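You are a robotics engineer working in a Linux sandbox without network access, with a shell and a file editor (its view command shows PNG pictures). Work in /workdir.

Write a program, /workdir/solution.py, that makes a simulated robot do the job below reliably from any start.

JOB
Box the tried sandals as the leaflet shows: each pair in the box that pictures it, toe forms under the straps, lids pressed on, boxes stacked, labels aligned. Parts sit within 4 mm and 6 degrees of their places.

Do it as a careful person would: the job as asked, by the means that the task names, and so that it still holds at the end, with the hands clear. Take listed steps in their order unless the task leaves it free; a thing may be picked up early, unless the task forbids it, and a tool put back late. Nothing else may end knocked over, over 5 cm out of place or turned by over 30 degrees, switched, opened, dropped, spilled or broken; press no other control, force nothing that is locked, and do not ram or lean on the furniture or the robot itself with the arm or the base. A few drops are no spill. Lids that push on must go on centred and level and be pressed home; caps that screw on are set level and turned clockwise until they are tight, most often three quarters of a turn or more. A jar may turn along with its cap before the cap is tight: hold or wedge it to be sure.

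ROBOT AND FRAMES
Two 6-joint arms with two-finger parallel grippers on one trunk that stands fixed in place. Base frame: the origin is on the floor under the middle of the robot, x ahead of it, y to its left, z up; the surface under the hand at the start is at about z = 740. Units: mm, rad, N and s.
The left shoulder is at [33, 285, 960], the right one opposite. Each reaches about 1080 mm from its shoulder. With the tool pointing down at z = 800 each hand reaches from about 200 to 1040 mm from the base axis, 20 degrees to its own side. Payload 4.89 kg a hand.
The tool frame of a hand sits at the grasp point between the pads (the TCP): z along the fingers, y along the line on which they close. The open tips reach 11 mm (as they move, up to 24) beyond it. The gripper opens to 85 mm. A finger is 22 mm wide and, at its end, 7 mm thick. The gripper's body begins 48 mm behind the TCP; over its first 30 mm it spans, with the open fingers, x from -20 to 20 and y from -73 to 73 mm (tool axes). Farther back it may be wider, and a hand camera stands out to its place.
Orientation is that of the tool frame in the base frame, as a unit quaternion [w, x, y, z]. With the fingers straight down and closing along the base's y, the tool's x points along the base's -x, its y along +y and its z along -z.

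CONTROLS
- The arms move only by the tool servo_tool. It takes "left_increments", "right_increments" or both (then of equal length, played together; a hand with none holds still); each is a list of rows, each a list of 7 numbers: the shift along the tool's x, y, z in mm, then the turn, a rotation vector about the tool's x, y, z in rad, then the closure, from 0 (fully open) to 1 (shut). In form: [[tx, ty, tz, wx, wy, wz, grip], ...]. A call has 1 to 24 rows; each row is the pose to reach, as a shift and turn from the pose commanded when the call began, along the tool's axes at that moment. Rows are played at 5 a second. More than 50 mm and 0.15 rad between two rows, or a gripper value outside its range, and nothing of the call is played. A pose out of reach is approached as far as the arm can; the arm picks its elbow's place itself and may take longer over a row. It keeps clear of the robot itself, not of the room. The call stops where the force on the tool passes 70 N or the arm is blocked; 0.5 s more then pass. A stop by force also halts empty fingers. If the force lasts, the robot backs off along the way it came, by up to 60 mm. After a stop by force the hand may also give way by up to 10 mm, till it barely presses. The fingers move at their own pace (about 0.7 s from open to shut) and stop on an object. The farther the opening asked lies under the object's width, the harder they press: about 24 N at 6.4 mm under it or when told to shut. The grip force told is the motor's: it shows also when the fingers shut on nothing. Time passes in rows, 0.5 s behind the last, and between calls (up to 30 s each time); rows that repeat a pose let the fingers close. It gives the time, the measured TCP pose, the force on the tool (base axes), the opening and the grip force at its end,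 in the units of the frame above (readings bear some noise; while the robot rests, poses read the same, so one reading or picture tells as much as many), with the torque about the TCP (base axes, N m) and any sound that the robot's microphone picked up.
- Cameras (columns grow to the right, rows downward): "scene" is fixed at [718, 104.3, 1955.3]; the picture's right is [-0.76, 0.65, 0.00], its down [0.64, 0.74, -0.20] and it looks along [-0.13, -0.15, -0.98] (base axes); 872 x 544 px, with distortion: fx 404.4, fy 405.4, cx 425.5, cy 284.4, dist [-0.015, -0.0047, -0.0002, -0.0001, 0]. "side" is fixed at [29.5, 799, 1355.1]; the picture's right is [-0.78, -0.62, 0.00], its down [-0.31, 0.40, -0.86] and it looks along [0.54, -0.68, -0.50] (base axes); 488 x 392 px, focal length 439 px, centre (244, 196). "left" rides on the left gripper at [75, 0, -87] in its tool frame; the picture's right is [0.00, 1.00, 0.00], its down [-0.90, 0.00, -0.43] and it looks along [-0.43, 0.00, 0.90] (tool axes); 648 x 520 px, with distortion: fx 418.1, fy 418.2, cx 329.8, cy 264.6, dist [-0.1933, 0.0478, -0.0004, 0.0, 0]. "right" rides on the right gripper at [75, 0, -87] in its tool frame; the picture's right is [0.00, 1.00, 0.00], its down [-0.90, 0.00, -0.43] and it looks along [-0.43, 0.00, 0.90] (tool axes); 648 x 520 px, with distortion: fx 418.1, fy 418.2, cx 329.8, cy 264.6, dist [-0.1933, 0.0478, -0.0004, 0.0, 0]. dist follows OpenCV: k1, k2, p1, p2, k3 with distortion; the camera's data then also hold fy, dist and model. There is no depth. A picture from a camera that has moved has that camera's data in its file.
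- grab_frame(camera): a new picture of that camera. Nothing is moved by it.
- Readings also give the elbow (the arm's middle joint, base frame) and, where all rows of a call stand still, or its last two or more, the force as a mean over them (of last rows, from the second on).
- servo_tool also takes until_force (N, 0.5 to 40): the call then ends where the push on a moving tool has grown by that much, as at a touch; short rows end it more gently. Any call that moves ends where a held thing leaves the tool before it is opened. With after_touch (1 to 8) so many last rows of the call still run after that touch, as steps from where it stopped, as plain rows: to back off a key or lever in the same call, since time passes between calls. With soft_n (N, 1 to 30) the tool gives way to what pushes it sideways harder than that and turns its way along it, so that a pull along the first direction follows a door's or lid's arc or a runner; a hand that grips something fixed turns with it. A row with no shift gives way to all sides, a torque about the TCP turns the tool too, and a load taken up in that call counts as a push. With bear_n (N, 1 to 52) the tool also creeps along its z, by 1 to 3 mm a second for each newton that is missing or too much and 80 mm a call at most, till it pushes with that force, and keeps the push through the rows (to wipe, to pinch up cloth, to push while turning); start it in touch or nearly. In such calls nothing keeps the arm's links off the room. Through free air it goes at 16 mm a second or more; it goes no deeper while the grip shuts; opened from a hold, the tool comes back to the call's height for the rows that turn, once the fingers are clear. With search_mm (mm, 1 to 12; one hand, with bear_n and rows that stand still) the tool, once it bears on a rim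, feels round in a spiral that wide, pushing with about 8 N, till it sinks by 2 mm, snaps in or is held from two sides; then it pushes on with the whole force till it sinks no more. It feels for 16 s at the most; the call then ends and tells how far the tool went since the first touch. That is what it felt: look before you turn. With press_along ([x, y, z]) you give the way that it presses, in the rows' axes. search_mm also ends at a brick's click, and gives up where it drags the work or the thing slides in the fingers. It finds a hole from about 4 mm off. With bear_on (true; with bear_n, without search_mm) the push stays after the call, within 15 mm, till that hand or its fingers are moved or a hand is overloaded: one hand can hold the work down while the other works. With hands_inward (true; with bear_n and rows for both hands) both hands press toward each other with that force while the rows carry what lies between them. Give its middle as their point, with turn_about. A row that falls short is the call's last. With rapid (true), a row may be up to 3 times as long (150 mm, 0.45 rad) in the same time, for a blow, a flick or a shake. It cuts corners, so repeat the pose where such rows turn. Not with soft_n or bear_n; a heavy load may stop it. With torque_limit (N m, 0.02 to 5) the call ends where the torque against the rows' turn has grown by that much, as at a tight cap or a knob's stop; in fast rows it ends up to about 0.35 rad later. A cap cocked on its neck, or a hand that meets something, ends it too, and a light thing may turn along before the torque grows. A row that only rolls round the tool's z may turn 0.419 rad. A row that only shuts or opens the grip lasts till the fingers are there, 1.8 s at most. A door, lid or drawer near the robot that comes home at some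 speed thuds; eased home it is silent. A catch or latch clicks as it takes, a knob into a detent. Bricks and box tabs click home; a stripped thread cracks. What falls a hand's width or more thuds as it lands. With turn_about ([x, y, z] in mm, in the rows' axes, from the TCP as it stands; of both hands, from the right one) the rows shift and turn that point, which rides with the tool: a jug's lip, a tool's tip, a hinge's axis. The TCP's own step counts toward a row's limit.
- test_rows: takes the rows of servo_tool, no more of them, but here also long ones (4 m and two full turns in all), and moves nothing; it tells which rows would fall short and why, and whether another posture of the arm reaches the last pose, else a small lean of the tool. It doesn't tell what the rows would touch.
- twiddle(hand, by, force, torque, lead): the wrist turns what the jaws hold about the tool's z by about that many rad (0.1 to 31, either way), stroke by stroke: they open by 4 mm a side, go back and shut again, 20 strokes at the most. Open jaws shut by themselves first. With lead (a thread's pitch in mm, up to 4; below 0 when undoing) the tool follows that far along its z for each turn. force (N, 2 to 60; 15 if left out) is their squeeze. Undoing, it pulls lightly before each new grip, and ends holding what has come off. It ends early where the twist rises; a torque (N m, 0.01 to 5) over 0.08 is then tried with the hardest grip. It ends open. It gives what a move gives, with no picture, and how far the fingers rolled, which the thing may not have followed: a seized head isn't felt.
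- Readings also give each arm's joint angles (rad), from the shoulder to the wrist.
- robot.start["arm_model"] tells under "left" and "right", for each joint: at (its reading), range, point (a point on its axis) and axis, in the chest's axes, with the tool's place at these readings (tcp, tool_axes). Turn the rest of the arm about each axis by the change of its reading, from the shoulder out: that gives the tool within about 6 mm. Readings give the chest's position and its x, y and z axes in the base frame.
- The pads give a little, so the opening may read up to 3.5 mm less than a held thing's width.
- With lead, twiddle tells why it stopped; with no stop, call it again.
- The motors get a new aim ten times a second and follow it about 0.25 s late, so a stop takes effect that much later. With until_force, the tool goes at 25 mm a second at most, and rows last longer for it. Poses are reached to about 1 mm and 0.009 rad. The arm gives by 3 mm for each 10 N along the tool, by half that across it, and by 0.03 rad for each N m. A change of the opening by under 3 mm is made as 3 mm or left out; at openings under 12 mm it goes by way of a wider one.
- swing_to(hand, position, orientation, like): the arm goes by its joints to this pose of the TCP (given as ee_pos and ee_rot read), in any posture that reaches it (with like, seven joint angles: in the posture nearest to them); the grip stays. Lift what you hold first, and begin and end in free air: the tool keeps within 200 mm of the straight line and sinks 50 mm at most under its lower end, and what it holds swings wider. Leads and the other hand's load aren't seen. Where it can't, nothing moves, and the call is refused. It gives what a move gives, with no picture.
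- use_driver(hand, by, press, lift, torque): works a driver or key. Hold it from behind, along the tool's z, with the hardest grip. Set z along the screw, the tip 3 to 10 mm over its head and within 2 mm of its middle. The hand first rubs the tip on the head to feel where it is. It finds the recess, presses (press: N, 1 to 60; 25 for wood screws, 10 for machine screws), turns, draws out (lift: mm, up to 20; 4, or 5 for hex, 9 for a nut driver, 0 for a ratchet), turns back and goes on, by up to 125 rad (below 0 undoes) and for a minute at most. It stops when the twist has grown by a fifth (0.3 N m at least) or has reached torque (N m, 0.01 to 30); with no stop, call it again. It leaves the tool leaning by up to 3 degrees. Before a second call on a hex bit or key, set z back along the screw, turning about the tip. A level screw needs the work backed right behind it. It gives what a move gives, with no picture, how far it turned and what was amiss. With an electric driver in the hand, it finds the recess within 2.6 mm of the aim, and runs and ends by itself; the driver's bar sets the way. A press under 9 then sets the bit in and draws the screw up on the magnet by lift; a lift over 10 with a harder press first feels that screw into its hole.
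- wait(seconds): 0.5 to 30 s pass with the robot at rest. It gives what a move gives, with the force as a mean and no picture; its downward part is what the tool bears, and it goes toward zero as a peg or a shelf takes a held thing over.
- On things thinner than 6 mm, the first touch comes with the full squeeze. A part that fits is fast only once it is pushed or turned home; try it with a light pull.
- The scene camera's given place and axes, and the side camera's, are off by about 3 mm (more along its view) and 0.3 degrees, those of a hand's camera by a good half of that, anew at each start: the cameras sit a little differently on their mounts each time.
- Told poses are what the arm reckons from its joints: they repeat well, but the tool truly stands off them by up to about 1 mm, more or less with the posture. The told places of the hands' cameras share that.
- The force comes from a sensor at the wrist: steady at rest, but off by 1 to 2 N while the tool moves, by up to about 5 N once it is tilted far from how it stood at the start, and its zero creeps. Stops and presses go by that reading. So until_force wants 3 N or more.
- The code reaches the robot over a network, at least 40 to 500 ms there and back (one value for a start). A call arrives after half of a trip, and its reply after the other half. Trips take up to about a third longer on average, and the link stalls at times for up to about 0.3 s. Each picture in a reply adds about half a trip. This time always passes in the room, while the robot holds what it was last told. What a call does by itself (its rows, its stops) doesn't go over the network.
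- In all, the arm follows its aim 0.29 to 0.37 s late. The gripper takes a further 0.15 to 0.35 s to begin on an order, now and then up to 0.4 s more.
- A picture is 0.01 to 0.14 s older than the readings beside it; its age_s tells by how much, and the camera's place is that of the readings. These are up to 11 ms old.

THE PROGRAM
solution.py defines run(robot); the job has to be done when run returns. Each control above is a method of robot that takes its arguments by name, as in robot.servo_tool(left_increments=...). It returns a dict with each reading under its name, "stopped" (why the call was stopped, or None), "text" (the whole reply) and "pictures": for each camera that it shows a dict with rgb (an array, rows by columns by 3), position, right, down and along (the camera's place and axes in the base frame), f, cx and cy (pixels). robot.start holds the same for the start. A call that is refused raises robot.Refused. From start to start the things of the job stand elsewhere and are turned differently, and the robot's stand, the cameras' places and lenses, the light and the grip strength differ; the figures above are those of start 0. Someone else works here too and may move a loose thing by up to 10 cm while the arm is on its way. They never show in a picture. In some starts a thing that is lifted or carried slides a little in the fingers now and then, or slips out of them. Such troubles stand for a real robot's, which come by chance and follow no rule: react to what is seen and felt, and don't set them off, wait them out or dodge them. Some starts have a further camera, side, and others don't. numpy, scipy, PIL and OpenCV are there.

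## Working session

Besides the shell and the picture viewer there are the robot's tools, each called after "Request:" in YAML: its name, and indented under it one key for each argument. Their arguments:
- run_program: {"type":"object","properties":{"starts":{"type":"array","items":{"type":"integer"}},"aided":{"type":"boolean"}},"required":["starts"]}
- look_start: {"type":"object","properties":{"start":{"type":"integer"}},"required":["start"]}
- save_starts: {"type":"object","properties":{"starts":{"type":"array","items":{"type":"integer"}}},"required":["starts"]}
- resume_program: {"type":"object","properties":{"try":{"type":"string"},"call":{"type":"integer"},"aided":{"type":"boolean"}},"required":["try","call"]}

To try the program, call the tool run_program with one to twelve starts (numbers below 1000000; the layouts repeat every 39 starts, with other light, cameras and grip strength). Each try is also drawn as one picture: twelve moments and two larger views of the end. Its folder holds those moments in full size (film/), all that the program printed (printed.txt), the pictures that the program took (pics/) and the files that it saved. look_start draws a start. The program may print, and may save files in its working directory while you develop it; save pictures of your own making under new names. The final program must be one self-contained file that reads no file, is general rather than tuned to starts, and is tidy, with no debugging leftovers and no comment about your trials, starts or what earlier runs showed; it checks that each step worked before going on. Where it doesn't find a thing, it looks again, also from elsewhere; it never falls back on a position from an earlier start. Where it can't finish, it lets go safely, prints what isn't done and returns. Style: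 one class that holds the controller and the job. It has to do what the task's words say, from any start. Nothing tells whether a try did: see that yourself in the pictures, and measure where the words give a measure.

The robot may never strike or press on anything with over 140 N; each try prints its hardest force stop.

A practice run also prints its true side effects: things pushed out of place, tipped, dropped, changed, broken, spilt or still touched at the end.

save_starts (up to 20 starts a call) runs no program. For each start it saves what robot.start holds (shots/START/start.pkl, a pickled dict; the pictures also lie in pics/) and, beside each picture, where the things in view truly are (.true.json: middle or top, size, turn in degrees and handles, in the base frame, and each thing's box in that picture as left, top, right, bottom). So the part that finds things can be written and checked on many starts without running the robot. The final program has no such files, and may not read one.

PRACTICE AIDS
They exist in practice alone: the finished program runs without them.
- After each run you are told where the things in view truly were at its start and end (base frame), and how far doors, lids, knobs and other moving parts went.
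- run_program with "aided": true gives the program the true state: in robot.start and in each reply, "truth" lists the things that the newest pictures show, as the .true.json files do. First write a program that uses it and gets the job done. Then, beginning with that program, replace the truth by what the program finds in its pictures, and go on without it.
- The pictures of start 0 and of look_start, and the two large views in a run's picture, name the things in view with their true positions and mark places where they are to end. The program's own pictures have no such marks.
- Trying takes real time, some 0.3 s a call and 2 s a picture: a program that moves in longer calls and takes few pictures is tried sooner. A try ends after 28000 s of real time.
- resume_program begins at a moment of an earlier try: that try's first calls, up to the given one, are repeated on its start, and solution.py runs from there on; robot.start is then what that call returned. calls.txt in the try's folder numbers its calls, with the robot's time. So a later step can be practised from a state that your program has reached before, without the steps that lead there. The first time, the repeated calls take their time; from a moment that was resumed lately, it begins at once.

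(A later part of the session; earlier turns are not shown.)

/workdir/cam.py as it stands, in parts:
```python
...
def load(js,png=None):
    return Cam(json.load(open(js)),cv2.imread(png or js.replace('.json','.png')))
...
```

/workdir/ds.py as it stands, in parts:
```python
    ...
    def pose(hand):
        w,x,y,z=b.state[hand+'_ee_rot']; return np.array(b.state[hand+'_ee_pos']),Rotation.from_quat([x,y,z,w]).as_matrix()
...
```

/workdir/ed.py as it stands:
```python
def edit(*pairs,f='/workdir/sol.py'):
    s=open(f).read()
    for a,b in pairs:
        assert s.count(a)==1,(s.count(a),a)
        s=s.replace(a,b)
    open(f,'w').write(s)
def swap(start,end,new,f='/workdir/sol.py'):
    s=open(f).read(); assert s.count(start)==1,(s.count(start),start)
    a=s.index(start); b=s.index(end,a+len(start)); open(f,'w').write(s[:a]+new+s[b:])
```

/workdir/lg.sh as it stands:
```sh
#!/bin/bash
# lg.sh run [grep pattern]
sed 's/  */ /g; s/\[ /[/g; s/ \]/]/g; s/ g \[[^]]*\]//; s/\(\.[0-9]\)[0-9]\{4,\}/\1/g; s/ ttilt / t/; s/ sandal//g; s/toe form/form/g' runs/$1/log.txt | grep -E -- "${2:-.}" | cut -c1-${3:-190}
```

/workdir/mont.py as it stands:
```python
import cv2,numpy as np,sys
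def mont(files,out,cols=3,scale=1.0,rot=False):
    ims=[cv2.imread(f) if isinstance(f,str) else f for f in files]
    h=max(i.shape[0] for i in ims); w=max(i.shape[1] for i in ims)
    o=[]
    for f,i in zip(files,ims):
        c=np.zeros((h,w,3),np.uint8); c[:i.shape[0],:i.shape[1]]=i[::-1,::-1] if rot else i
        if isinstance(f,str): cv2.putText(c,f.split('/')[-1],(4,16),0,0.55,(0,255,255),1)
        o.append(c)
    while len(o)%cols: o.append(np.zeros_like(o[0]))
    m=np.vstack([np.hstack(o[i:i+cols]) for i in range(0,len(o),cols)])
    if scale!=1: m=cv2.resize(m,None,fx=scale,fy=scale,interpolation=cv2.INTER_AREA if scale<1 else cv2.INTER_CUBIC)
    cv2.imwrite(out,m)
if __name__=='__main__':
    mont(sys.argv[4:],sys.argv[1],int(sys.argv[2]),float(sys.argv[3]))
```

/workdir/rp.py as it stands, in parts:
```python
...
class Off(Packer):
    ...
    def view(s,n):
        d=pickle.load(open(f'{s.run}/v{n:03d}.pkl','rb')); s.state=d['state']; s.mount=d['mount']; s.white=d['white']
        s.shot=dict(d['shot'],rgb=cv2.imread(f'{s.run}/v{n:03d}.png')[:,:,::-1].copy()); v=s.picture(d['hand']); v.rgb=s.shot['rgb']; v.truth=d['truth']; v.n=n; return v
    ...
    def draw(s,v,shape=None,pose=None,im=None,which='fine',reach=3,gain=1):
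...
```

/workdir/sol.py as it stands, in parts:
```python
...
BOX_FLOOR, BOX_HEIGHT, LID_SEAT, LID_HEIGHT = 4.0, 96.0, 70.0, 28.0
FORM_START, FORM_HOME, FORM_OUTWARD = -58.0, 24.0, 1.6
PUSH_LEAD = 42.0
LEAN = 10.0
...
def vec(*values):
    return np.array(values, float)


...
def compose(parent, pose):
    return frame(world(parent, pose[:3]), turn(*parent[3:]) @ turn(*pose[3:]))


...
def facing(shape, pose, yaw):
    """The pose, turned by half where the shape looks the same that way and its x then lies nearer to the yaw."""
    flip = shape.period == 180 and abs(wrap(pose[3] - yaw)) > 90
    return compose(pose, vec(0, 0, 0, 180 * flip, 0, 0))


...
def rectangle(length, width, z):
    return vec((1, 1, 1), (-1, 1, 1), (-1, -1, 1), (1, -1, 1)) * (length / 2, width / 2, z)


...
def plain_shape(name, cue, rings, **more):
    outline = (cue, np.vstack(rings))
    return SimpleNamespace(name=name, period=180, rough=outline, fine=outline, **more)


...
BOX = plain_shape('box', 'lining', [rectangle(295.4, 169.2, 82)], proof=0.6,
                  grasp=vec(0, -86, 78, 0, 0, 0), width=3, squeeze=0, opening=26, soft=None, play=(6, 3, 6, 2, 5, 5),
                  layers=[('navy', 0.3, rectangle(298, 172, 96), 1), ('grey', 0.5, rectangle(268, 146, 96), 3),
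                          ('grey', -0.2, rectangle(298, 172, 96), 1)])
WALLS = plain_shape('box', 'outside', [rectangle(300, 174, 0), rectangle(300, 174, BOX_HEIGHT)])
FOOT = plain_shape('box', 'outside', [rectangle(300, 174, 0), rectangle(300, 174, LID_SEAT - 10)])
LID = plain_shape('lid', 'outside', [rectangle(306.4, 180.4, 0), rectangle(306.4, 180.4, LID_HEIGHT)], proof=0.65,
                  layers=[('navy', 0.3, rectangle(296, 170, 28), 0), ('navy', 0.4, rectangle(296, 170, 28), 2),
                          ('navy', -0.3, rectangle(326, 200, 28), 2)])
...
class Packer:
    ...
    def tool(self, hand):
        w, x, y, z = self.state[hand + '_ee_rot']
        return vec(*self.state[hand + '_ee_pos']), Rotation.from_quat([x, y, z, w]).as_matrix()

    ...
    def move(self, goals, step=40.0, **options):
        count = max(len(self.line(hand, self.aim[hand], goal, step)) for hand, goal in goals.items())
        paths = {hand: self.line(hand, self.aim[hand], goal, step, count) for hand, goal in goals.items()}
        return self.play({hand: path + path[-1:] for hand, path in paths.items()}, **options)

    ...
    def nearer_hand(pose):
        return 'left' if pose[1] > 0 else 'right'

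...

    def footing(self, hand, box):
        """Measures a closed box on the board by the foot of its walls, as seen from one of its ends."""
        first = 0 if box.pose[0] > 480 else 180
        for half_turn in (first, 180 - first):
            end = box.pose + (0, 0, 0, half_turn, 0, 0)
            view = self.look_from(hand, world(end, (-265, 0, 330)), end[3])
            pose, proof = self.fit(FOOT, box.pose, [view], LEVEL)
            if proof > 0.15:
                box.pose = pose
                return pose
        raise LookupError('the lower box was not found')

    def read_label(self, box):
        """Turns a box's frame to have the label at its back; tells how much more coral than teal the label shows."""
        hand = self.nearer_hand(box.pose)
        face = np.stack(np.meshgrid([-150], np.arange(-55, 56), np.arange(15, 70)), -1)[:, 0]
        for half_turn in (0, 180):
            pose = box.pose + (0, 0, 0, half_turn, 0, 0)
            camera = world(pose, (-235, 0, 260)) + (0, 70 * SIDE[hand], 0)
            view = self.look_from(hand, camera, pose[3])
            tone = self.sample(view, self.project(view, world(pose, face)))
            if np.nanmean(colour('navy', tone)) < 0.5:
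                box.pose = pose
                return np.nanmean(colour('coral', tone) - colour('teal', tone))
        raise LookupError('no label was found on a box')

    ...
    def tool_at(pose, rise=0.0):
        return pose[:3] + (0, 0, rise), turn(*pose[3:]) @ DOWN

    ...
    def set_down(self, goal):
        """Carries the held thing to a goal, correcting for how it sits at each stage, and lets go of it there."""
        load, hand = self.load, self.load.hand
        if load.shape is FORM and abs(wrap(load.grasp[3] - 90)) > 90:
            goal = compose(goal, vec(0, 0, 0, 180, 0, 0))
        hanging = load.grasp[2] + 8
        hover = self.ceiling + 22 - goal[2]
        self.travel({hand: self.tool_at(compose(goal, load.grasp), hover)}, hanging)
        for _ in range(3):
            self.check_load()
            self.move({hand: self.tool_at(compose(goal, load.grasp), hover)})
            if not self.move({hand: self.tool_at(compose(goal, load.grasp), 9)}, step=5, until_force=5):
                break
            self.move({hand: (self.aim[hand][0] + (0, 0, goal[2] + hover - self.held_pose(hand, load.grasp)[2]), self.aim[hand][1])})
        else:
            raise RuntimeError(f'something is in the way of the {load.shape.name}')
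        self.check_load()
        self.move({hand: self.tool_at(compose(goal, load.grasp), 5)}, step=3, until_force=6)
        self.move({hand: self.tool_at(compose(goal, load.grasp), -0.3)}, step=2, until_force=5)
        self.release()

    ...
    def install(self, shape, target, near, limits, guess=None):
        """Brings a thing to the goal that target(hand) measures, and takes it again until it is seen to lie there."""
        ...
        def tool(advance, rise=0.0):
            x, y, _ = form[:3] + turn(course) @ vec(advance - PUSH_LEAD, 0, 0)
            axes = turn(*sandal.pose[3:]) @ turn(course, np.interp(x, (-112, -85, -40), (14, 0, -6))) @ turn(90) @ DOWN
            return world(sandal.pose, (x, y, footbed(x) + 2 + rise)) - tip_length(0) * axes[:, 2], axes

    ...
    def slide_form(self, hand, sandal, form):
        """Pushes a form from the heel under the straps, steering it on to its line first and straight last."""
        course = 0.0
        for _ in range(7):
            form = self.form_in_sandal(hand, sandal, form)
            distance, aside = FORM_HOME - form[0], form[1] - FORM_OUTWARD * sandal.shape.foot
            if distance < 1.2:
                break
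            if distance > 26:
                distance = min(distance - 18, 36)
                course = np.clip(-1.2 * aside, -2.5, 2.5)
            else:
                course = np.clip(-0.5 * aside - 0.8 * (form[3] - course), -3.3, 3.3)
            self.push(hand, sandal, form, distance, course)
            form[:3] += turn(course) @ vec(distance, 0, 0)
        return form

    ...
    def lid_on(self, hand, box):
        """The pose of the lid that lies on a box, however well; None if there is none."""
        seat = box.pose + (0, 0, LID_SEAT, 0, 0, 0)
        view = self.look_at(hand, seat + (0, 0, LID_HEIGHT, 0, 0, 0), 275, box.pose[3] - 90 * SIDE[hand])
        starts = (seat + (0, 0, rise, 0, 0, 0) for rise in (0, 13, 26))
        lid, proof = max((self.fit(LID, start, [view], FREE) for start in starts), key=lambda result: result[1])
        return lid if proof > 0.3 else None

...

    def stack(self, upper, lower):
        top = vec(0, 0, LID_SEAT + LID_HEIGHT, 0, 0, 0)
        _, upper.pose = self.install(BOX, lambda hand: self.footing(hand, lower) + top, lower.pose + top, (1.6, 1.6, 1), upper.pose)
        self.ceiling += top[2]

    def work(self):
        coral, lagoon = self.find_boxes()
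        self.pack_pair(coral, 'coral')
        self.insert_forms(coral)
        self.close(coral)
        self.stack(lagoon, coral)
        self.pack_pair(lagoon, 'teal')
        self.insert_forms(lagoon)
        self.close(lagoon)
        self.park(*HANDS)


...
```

View /workdir/tmp/m.png

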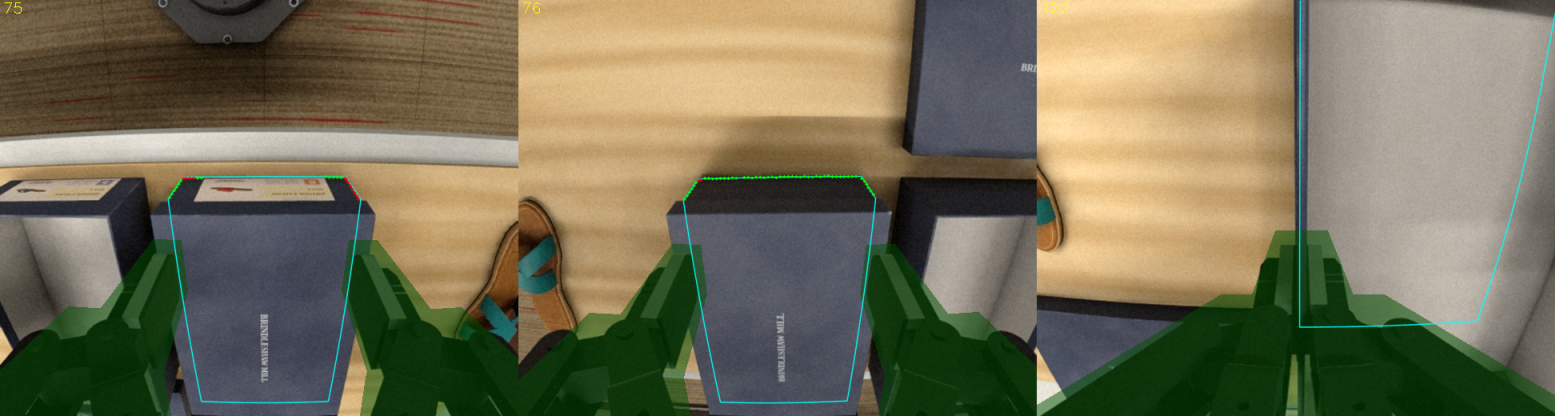

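```bash
cd /workdir && cat > tmp/e.py <<'EOF'
from ed import *
swap("    def footing(self, hand, box):","    def read_label(self, box):","")
edit(("FOOT = plain_shape('box', 'outside', [rectangle(300, 174, 0), rectangle(300, 174, LID_SEAT - 10)])\n",""),
 ("PUSH_LEAD = 42.0","PUSH_LEAD = 42.7"),
 ("grasp=vec(0, -86, 78, 0, 0, 0), width=3","grasp=vec(0, -86, 70, 0, 0, 0), width=3"),
 ("""            if not self.move({hand: self.tool_at(compose(goal, load.grasp), 9)}, step=5, until_force=5):
                break
""","""            if not self.move({hand: self.tool_at(compose(goal, load.grasp), 9)}, step=5, until_force=5):
                break
            if load.shape is BOX:
                load.grasp[2] = self.tool(hand)[0][2] - goal[2]
                break
"""),
 ("""            if distance < 1.2:
                break
            if distance > 26:
                distance = min(distance - 18, 36)
                course = np.clip(-1.2 * aside, -2.5, 2.5)
            else:
""","""            if distance < 3:
                break
            if distance > 28:
                distance = min(distance - 20, 33)
                course = np.clip(-1.2 * aside, -2.5, 2.5)
            elif distance > 10:
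"""))
swap("    def stack(self, upper, lower):","    def work(self):",'''    def stack(self, upper, lower):
        lid = self.lid_on(self.nearer_hand(upper.pose), lower)
        if lid is None:
            raise LookupError('the closed box was not found')
        upper.place = vec(*lid[:2], lower.pose[2] + LID_SEAT + LID_HEIGHT, facing(LID, lid, lower.pose[3])[3], 0, 0)
        self.ceiling += LID_SEAT + LID_HEIGHT
        _, upper.pose = self.install(BOX, lambda hand: upper.place, upper.place, (1.4, 1.4, 0.8), upper.pose)

''')
EOF
python - < tmp/e.py && cat sol.py wrap.py > solution.py
```

```text
(no output)
```

Request:
run_program:
  starts: [33,7]
  aided: true

```text
start 33: the program ran to its end; ended at 736 s after 304 calls; force stops 0; side effects: none; picture: runs/034_start33/film.png
truly, at the start (base frame, mm): coral slide sandal middle [360.0, -457.0, 774.0], turned -151.0 degrees; toe form middle [581.0, 417.0, 758.0], turned -69.0 degrees; coral slide sandal middle [437.0, 270.0, 775.0], turned 177.0 degrees; toe form middle [549.0, -450.0, 757.0], turned -48.0 degrees; lagoon sandal box middle [440.0, -113.0, 797.0], turned -90.0 degrees; teal cross-strap sandal middle [413.0, 380.0, 774.0], turned -177.0 degrees; toe form middle [797.0, 402.0, 758.0], turned 178.0 degrees; teal cross-strap sandal middle [437.0, -280.0, 774.0], turned 3.0 degrees; toe form middle [785.0, -455.0, 756.0], turned 82.0 degrees; navy box lid middle [712.0, 167.0, 763.0], turned 180.0 degrees; navy box lid middle [712.0, -177.0, 763.0], turned 180.0 degrees; coral sandal box middle [440.0, 103.0, 797.0], turned -90.0 degrees; returns board middle [540.0, -5.0, 744.0], turned -90.0 degrees; number one cube middle [580.0, -534.0, 754.0], turned -88.0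 degrees; number nine cube middle [642.0, -534.0, 754.0], turned -89.0 degrees; number three cube middle [704.0, -534.0, 754.0], turned -92.0 degrees
truly, at the end (base frame, mm): coral slide sandal middle [441.0, 144.0, 779.0], turned 0.0 degrees; toe form middle [464.0, 147.0, 774.0], turned 1.0 degrees; coral slide sandal middle [443.0, 58.0, 779.0], turned -179.0 degrees; toe form middle [549.0, -451.0, 757.0], turned -49.0 degrees; lagoon sandal box middle [462.0, -92.0, 797.0], turned -90.0 degrees; teal cross-strap sandal middle [413.0, 380.0, 774.0], turned -177.0 degrees; toe form middle [419.0, 57.0, 774.0], turned -1.0 degrees; teal cross-strap sandal middle [437.0, -280.0, 774.0], turned 3.0 degrees; toe form middle [785.0, -455.0, 756.0], turned 82.0 degrees; navy box lid middle [441.0, 101.0, 834.0], turned -90.0 degrees; navy box lid middle [712.0, -177.0, 763.0], turned -180.0 degrees; coral sandal box middle [442.0, 101.0, 797.0], turned -90.0 degrees; returns board middle [540.0, -5.0, 744.0], turned -90.0 degrees; number one cube middle [580.0, -534.0, 754.0], turned -88.0 degrees; number nine cube middle [580.0, -596.0, 754.0], turned -94.0 degrees; number two cube middle [580.0, -658.0, 754.0], turned -85.0 degrees
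   EXC in set_down c163 v57: stopped in row 11 (left hand): the held thing left the tool; the commanded pose is now the measured one
   EXC in take_lid c256 v83: the lid has moved
   EXC in take_lid c271 v86: the lid has moved
   EXC in take_lid c280 v88: the lid has moved
   EXC in take_lid c289 v90: the lid has moved
   EXC in take_lid c298 v92: the lid has moved
   EXC in close c304 v93: the lid could not be put on
ise RuntimeError('the lid could not be put on')
RuntimeError: the lid could not be put on

calls 304 pictures 93 time 735 cpu 25

start 7: the program ran to its end; ended at 1267 s after 488 calls; force stops 0; side effects: none; picture: runs/034_start7/film.png
truly, at the start (base frame, mm): coral slide sandal middle [493.0, -461.0, 773.0], turned -10.0 degrees; toe form middle [735.0, 385.0, 758.0], turned -174.0 degrees; coral slide sandal middle [537.0, 270.0, 775.0], turned 177.0 degrees; toe form middle [732.0, -458.0, 756.0], turned -56.0 degrees; lagoon sandal box middle [540.0, -113.0, 797.0], turned -90.0 degrees; teal cross-strap sandal middle [554.0, 427.0, 774.0], turned -4.0 degrees; toe form middle [842.0, 416.0, 758.0], turned -89.0 degrees; teal cross-strap sandal middle [537.0, -280.0, 774.0], turned 3.0 degrees; toe form middle [830.0, -452.0, 756.0], turned 6.0 degrees; navy box lid middle [812.0, 167.0, 763.0], turned 180.0 degrees; navy box lid middle [812.0, -177.0, 763.0], turned 180.0 degrees; coral sandal box middle [540.0, 103.0, 797.0], turned -90.0 degrees; returns board middle [640.0, -5.0, 744.0], turned -90.0 degrees; number one cube middle [680.0, -534.0, 754.0], turned -88.0 degrees; number nine cube middle [742.0, -534.0, 754.0], turned -89.0 degrees; number nine cube middle [680.0, -596.0, 754.0], turned -94.0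 degrees
truly, at the end (base frame, mm): coral slide sandal middle [541.0, 145.0, 779.0], turned -1.0 degrees; toe form middle [566.0, 147.0, 774.0], turned 178.0 degrees; coral slide sandal middle [542.0, 59.0, 779.0], turned -180.0 degrees; lagoon sandal box middle [543.0, 100.0, 895.0], turned -91.0 degrees; teal cross-strap sandal middle [545.0, 143.0, 876.0], turned 0.0 degrees; toe form middle [517.0, 58.0, 774.0], turned -180.0 degrees; navy box lid middle [541.0, 102.0, 833.0], turned -90.0 degrees; navy box lid middle [543.0, 100.0, 931.0], turned -91.0 degrees
   EXC in set_down c101 v39: stopped in row 8 (left hand): the held thing left the tool; the commanded pose is now the measured one
calls 488 pictures 151 time 1267 cpu 45
```

```bash
cd /workdir; ./lg.sh 034_start33 | sed -n '/> close/,$p' | awk '!s[$0]++' | cut -c1-170 | head -75
```

```text
 > close c210 t485 (box)
 > find c210 t485 (lid, None, [440.1 103.7 749. 0. -0. 0.])
 fit lid [71] -> [711.5 166.6 747.6 89.8 -0.1 -0.2] q 0.99 ERR [-0.5 0.6 -1.4] -0.2 t0
 fit lid [71] -> [711.4 166.6 749. 89.9 0. 0.] q 0.84 ERR [-0.6 0.6 -0.] -0.1 t0
 < find (left, [711.4 166.6 749. 89.9 0. 0.], v71)
 > find c213 t495 (box, [440.1 103.7 749. 0. -0. 0.], [440.1 103.7 749. 0. -0. 0.], left, 130)
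 fit box [72] -> [440.2 103.3 749. 0. 0.1 0.] q 0.97 ERR [0.3 0.3 -0.] 0.0 t0
 fit box [72] -> [440.2 103.3 749. 0. 0. 0.] q 0.96 ERR [0.2 0.3 0.] 0.0 t0
 < find (left, [440.2 103.3 749. 0. 0. 0.], v72)
 > take_lid c215 t500 ([711.4 166.6 749. 89.9 0. 0.])
 fit lid [73] -> [711.2 166. 749. 89.7 0. 0.] q 0.92 ERR [-0.8 -0. -0.] -0.3 t0
 fit lid [74] -> [711.1 167.3 749. 90. -0. 0.] q 0.96 ERR [-0.9 1.3 -0.] -0.0 t0
 bear [712.2 166.7 749. 89.5 -0.1 0.] ('l', [713.6, 331.4, 776.1], [1.0, 12.3, 0.1]) ('r', [710.8, 2.0, 775.8], [-2.2, -11.7, 2.2])
 > fit_lid c220 t513 (box)
 bear [712.2 166.1 793.6 89.5 -0.1 0.] ('l', [713.7, 330.8, 821.0], [1.1, 11.8, -1.1]) ('r', [710.8, 1.4, 820.3], [-2.1, -12.6, 0.2])
 bear [711.7 84. 865. 89.4 -0.2 0.] ('l', [713.4, 248.6, 892.6], [0.9, 9.0, -1.3]) ('r', [710.0, -80.6, 891.3], [-1.2, -9.4, 0.2])
 bear [611.2 90.3 864.7 89.4 -0.2 0.] ('l', [612.9, 255.0, 892.1], [1.3, 11.6, -0.5]) ('r', [609.5, -74.4, 891.2], [-1.4, -12.7, 0.9])
 bear [510.8 97. 865. 89.4 -0.1 0.] ('l', [512.4, 261.6, 892.3], [1.3, 11.4, -0.4]) ('r', [509.2, -67.6, 891.8], [-1.1, -11.7, 0.4])
 bear [409.5 103. 865. 89.8 0. 0.] ('l', [410.2, 267.7, 892.0], [1.6, 11.2, -0.4]) ('r', [408.8, -61.7, 892.1], [-0.8, -12.0, 0.5])
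 bear [410.9 103. 864.7 104.8 0.2 0.] ('l', [368.7, 262.1, 891.2], [-1.4, 11.7, -0.8]) ('r', [453.0, -56.2, 892.2], [0.8, -11.7, 0.9])
 bear [411.8 102.7 865.4 119.8 0.2 0.] ('l', [329.9, 245.4, 891.8], [-4.6, 12.3, -0.9]) ('r', [493.7, -40.1, 893.0], [4.4, -12.5, 0.2])
 bear [412.2 103.4 864.9 135.1 0.5 0.] ('l', [295.7, 219.7, 890.6], [-7.2, 10.4, -1.1]) ('r', [528.8, -12.8, 893.2], [6.5, -10.0, -0.4])
 bear [412.7 103.7 864.5 149.8 0.6 0.] ('l', [270.4, 186.5, 889.8], [-8.9, 8.0, -0.8]) ('r', [555.0, 20.9, 893.2], [8.4, -7.8, 0.1])
 bear [411.9 104.4 865.8 165. 0.6 0.] ('l', [253.1, 147.1, 890.9], [-12.1, 5.9, -1.1]) ('r', [570.7, 61.8, 894.6], [11.7, -4.7, 0.1])
 bear [410.6 104.1 865.7 179.8 0.9 0.] ('l', [246.3, 104.8, 890.1], [-13.6, 1.5, -1.3]) ('r', [574.9, 103.4, 895.2], [13.0, -1.7, -0.3])
 bear [440. 104. 856.8 -179.8 0.6 0.] ('l', [275.7, 103.3, 882.1], [-12.4, 1.9, -1.2]) ('r', [604.2, 104.7, 885.5], [11.2, -0.9, -0.1])
 fit lid [75, 76] -> [439.9 104.3 856.5 -179. 0.4 -1.4] q 0.25 ERR [-0.2 -0. 0.5] 0.0 t1
 fit box [75, 76] -> [440. 101.7 749.2 0.5 0. -0.] q 0.26 ERR [-0. -1.3 0.2] 0.5 t0
 bear [440.2 100.7 856.5 179.9 0.6 0.] ('l', [275.9, 101.1, 881.9], [-12.2, 1.5, -1.3]) ('r', [604.5, 100.3, 885.2], [11.5, -1.0, 0.0])
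 fit lid [77, 78] -> [440.3 100.9 856.2 -179.2 0.4 -1.1] q 0.29 ERR [0.2 -0.3 0.2] 0.8 t1
 fit box [77, 78] -> [440. 101.6 749.4 0.5 0. -0.] q 0.25 ERR [-0. -1.4 0.4] 0.5 t0
 bear [439.9 101.3 856.2 179.6 0.6 0.] ('l', [275.6, 102.4, 881.5], [-11.8, 1.8, -1.3]) ('r', [604.1, 100.2, 885.0], [10.9, -1.4, -0.4])
 fit lid [79, 80] -> [439.7 101.6 856.1 -179.5 0.4 -1.1] q 0.30 ERR [-0.3 -0.6 0.] 0.5 t1
 fit box [79, 80] -> [439.9 101.8 749.3 0.5 0. -0.] q 0.25 ERR [-0.1 -1.2 0.3] 0.5 t0
 bear [440.1 101.4 818.2 179.6 0.6 0.] ('l', [275.7, 102.5, 843.6], [-12.5, 1.1, 1.8]) ('r', [604.6, 100.3, 846.9], [11.7, -2.1, 0.7])
 > drop_lid c241 t565 ()
TEXT time: 566.6 left joints allow a turn about the tool's z of: [3.665, -2.269] right joints allow a turn about the tool's z of: [5.585, -0.349] heard: snap
 !short 242 right [613.9 100.2 847.] [610.6 101.3 844.7] [-0.8 -0.2 0.5]
 > lid_on c243 t568 (left, box)
 !short 245 right [330. -560. 1080.] [332.2 -559.8 1081.5] [0.2 -0.1 0.]
 fit lid [81] -> [439.3 102.3 818.9 0.5 0.1 0.1] q 0.68 ERR [-0.6 0.3 -1.1] 0.5 t0
 fit lid [81] -> [431.3 101.2 823.3 -0.3 -6.7 -1.8] q 0.63 ERR [-10.4 -0.4 3.2] -0.3 t0
 fit lid [81] -> [451.9 99.9 841.8 0.4 -0. 0.3] q 0.62 ERR [11.9 -2.1 21.8] 0.4 t0
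 < lid_on [439.3 102.3 818.9 0.5 0.1 0.1]
 > press_lid c247 t580 (left, [439.3 102.3 818.9 -179.5 -0.1 -0.1])
 !stop 249 stopped in row 7 (left hand): the force on the tool changed by as much as was asked; the commanded pose now lies on the row's line, as far along as th ('l', [4
TEXT time: 589.8 left joints allow a turn about the tool's z of: [2.967, -2.967]
 bear ('l', [440.2, 101.5, 870.5], [-7.9, 4.2, 50.6])
 > lid_on c251 t593 (left, box)
 fit lid [82] -> [432.1 100.8 822.9 -0.3 -6.8 -1.7] q 0.62 ERR [-9.5 0.2 2.8] -0.3 t0
 fit lid [82] -> [431.6 100.7 823.4 -0.3 -7.2 -1.8] q 0.62 ERR [-10.2 0.2 3.3] -0.3 t0
 fit lid [82] -> [431.6 100.3 824.6 -0.3 -6.7 -2.9] q 0.61 ERR [-10. 0. 4.5] -0.3 t0
 < lid_on [432.1 100.8 822.9 -0.3 -6.8 -1.7]
 > take_lid c253 t597 ([432.1 100.8 822.9 179.7 6.8 1.7])
 fit lid [83] -> [434.6 98.5 823.3 176.6 6.9 1.3] q 0.06 ERR [-7. -2.1 3.2] -3.4 t0
 EXC in take_lid c256 v83: the lid has moved
 > recover c256 t605 ()
 > lid_on c258 t609 (left, box)
 fit lid [84] -> [440.4 101.6 819.1 0.5 0.2 0.1] q 0.67 ERR [0.4 0.6 -0.9] 0.5 t0
 fit lid [84] -> [432.6 100.6 823.2 -0.3 -6.5 -1.7] q 0.63 ERR [-9. 0. 3.1] -0.3 t0
 fit lid [84] -> [428.7 99.9 826.8 -0.6 -9.8 -2.8] q 0.62 ERR [-13.7 -0.4 6.6] -0.6 t0
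 < lid_on [440.4 101.6 819.1 0.5 0.2 0.1]
 > press_lid c262 t621 (left, [440.4 101.6 819.1 -179.5 -0.2 -0.1])
 !stop 264 stopped in row 7 (left hand): the force on the tool changed by as much as was asked; the commanded pose now lies on the row's line, as far along as th ('l', [4
TEXT time: 631.5 left joints allow a turn about the tool's z of: [2.967, -2.967]
 bear ('l', [441.3, 100.7, 870.3], [-8.1, 4.2, 50.2])
 > lid_on c266 t635 (left, box)
 fit lid [85] -> [433.3 100. 823. -0.2 -6.6 -1.6] q 0.63 ERR [-9.3 -0.6 2.9] -0.2 t0
 fit lid [85] -> [433. 100. 823.3 -0.3 -6.8 -1.7] q 0.63 ERR [-9.6 -0.6 3.2] -0.3 t0
 fit lid [85] -> [433. 99.9 823.5 -0.3 -6.8 -1.9] q 0.62 ERR [-9.6 -0.6 3.4] -0.3 t0
 < lid_on [433.3 100. 823. -0.2 -6.6 -1.6]
 > take_lid c268 t638 ([433.3 100. 823. 179.8 6.6 1.6])
 fit lid [86] -> [435.4 98.1 823.3 178.1 6.7 1.4] q 0.09 ERR [-7.2 -2.6 3.2] -1.9 t0
 EXC in take_lid c271 v86: the lid has moved
 > recover c271 t647 ()
```

View /workdir/runs/034_start33/film.png

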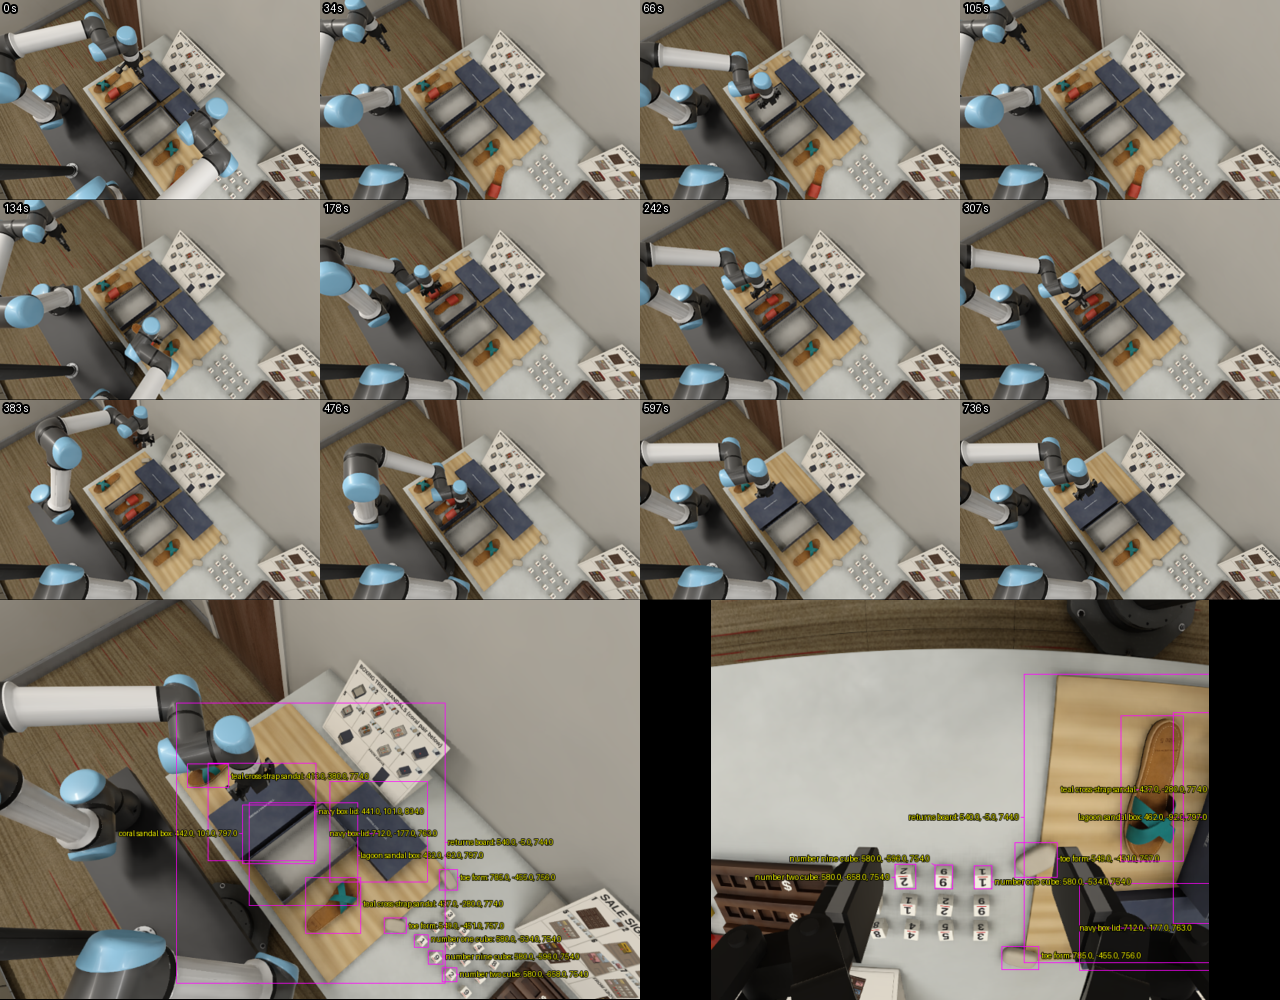

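```bash
cd /workdir && cat > track.py <<'EOF'
import pickle,glob,sys,numpy as np
# track.py run name-substring : prints when the truth of matching things changes
run,key=sys.argv[1:3]; seen=[]
for f in sorted(glob.glob(f'runs/{run}/v*.pkl')):
    d=pickle.load(open(f,'rb'))
    for t in d['truth'] or []:
        if key in t['name']:
            k=(t['name'],tuple(t['centre']),round(t['yaw'])%360,t['tilt'])
            if k not in seen: seen.append(k); print(f[-7:-4],d['hand'][0],*k)
EOF
python track.py 034_start33 box; cat > tmp/v.py <<'EOF'
from rp import *
o=Off('034_start33'); ims=[]
for n,p in ((81,vec(439.3,102.3,819,.5,0,0)),(82,vec(440.2,101.5,819,.5,0,0))):
    v=o.view(n); ims.append(o.draw(v,LID,p,gain=1.3,reach=6))
mont(ims,'tmp/m.png',2,1)
EOF
python - < tmp/v.py
```

```text
001 l lagoon sandal box (440.0, -113.0, 797.0) 270 0
001 l navy box lid (712.0, 167.0, 763.0) 180 0
001 l navy box lid (712.0, -177.0, 763.0) 180 0
001 l coral sandal box (440.0, 103.0, 797.0) 270 0
005 l boxing leaflet (926.0, 53.0, 873.0) 269 0
062 l navy box lid (712.0, 166.0, 763.0) 180 0
075 l lagoon sandal box (462.0, -92.0, 797.0) 270 0
075 l navy box lid (440.0, 104.0, 870.0) 271 1
077 l navy box lid (440.0, 101.0, 870.0) 270 1
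079 l navy box lid (440.0, 102.0, 870.0) 270 1
081 l navy box lid (440.0, 102.0, 834.0) 270 0
081 l coral sandal box (440.0, 102.0, 797.0) 270 0
082 l navy box lid (440.0, 101.0, 834.0) 270 0
082 l coral sandal box (441.0, 101.0, 797.0) 270 0
085 l navy box lid (441.0, 101.0, 834.0) 270 0
085 l coral sandal box (442.0, 101.0, 797.0) 270 0
```

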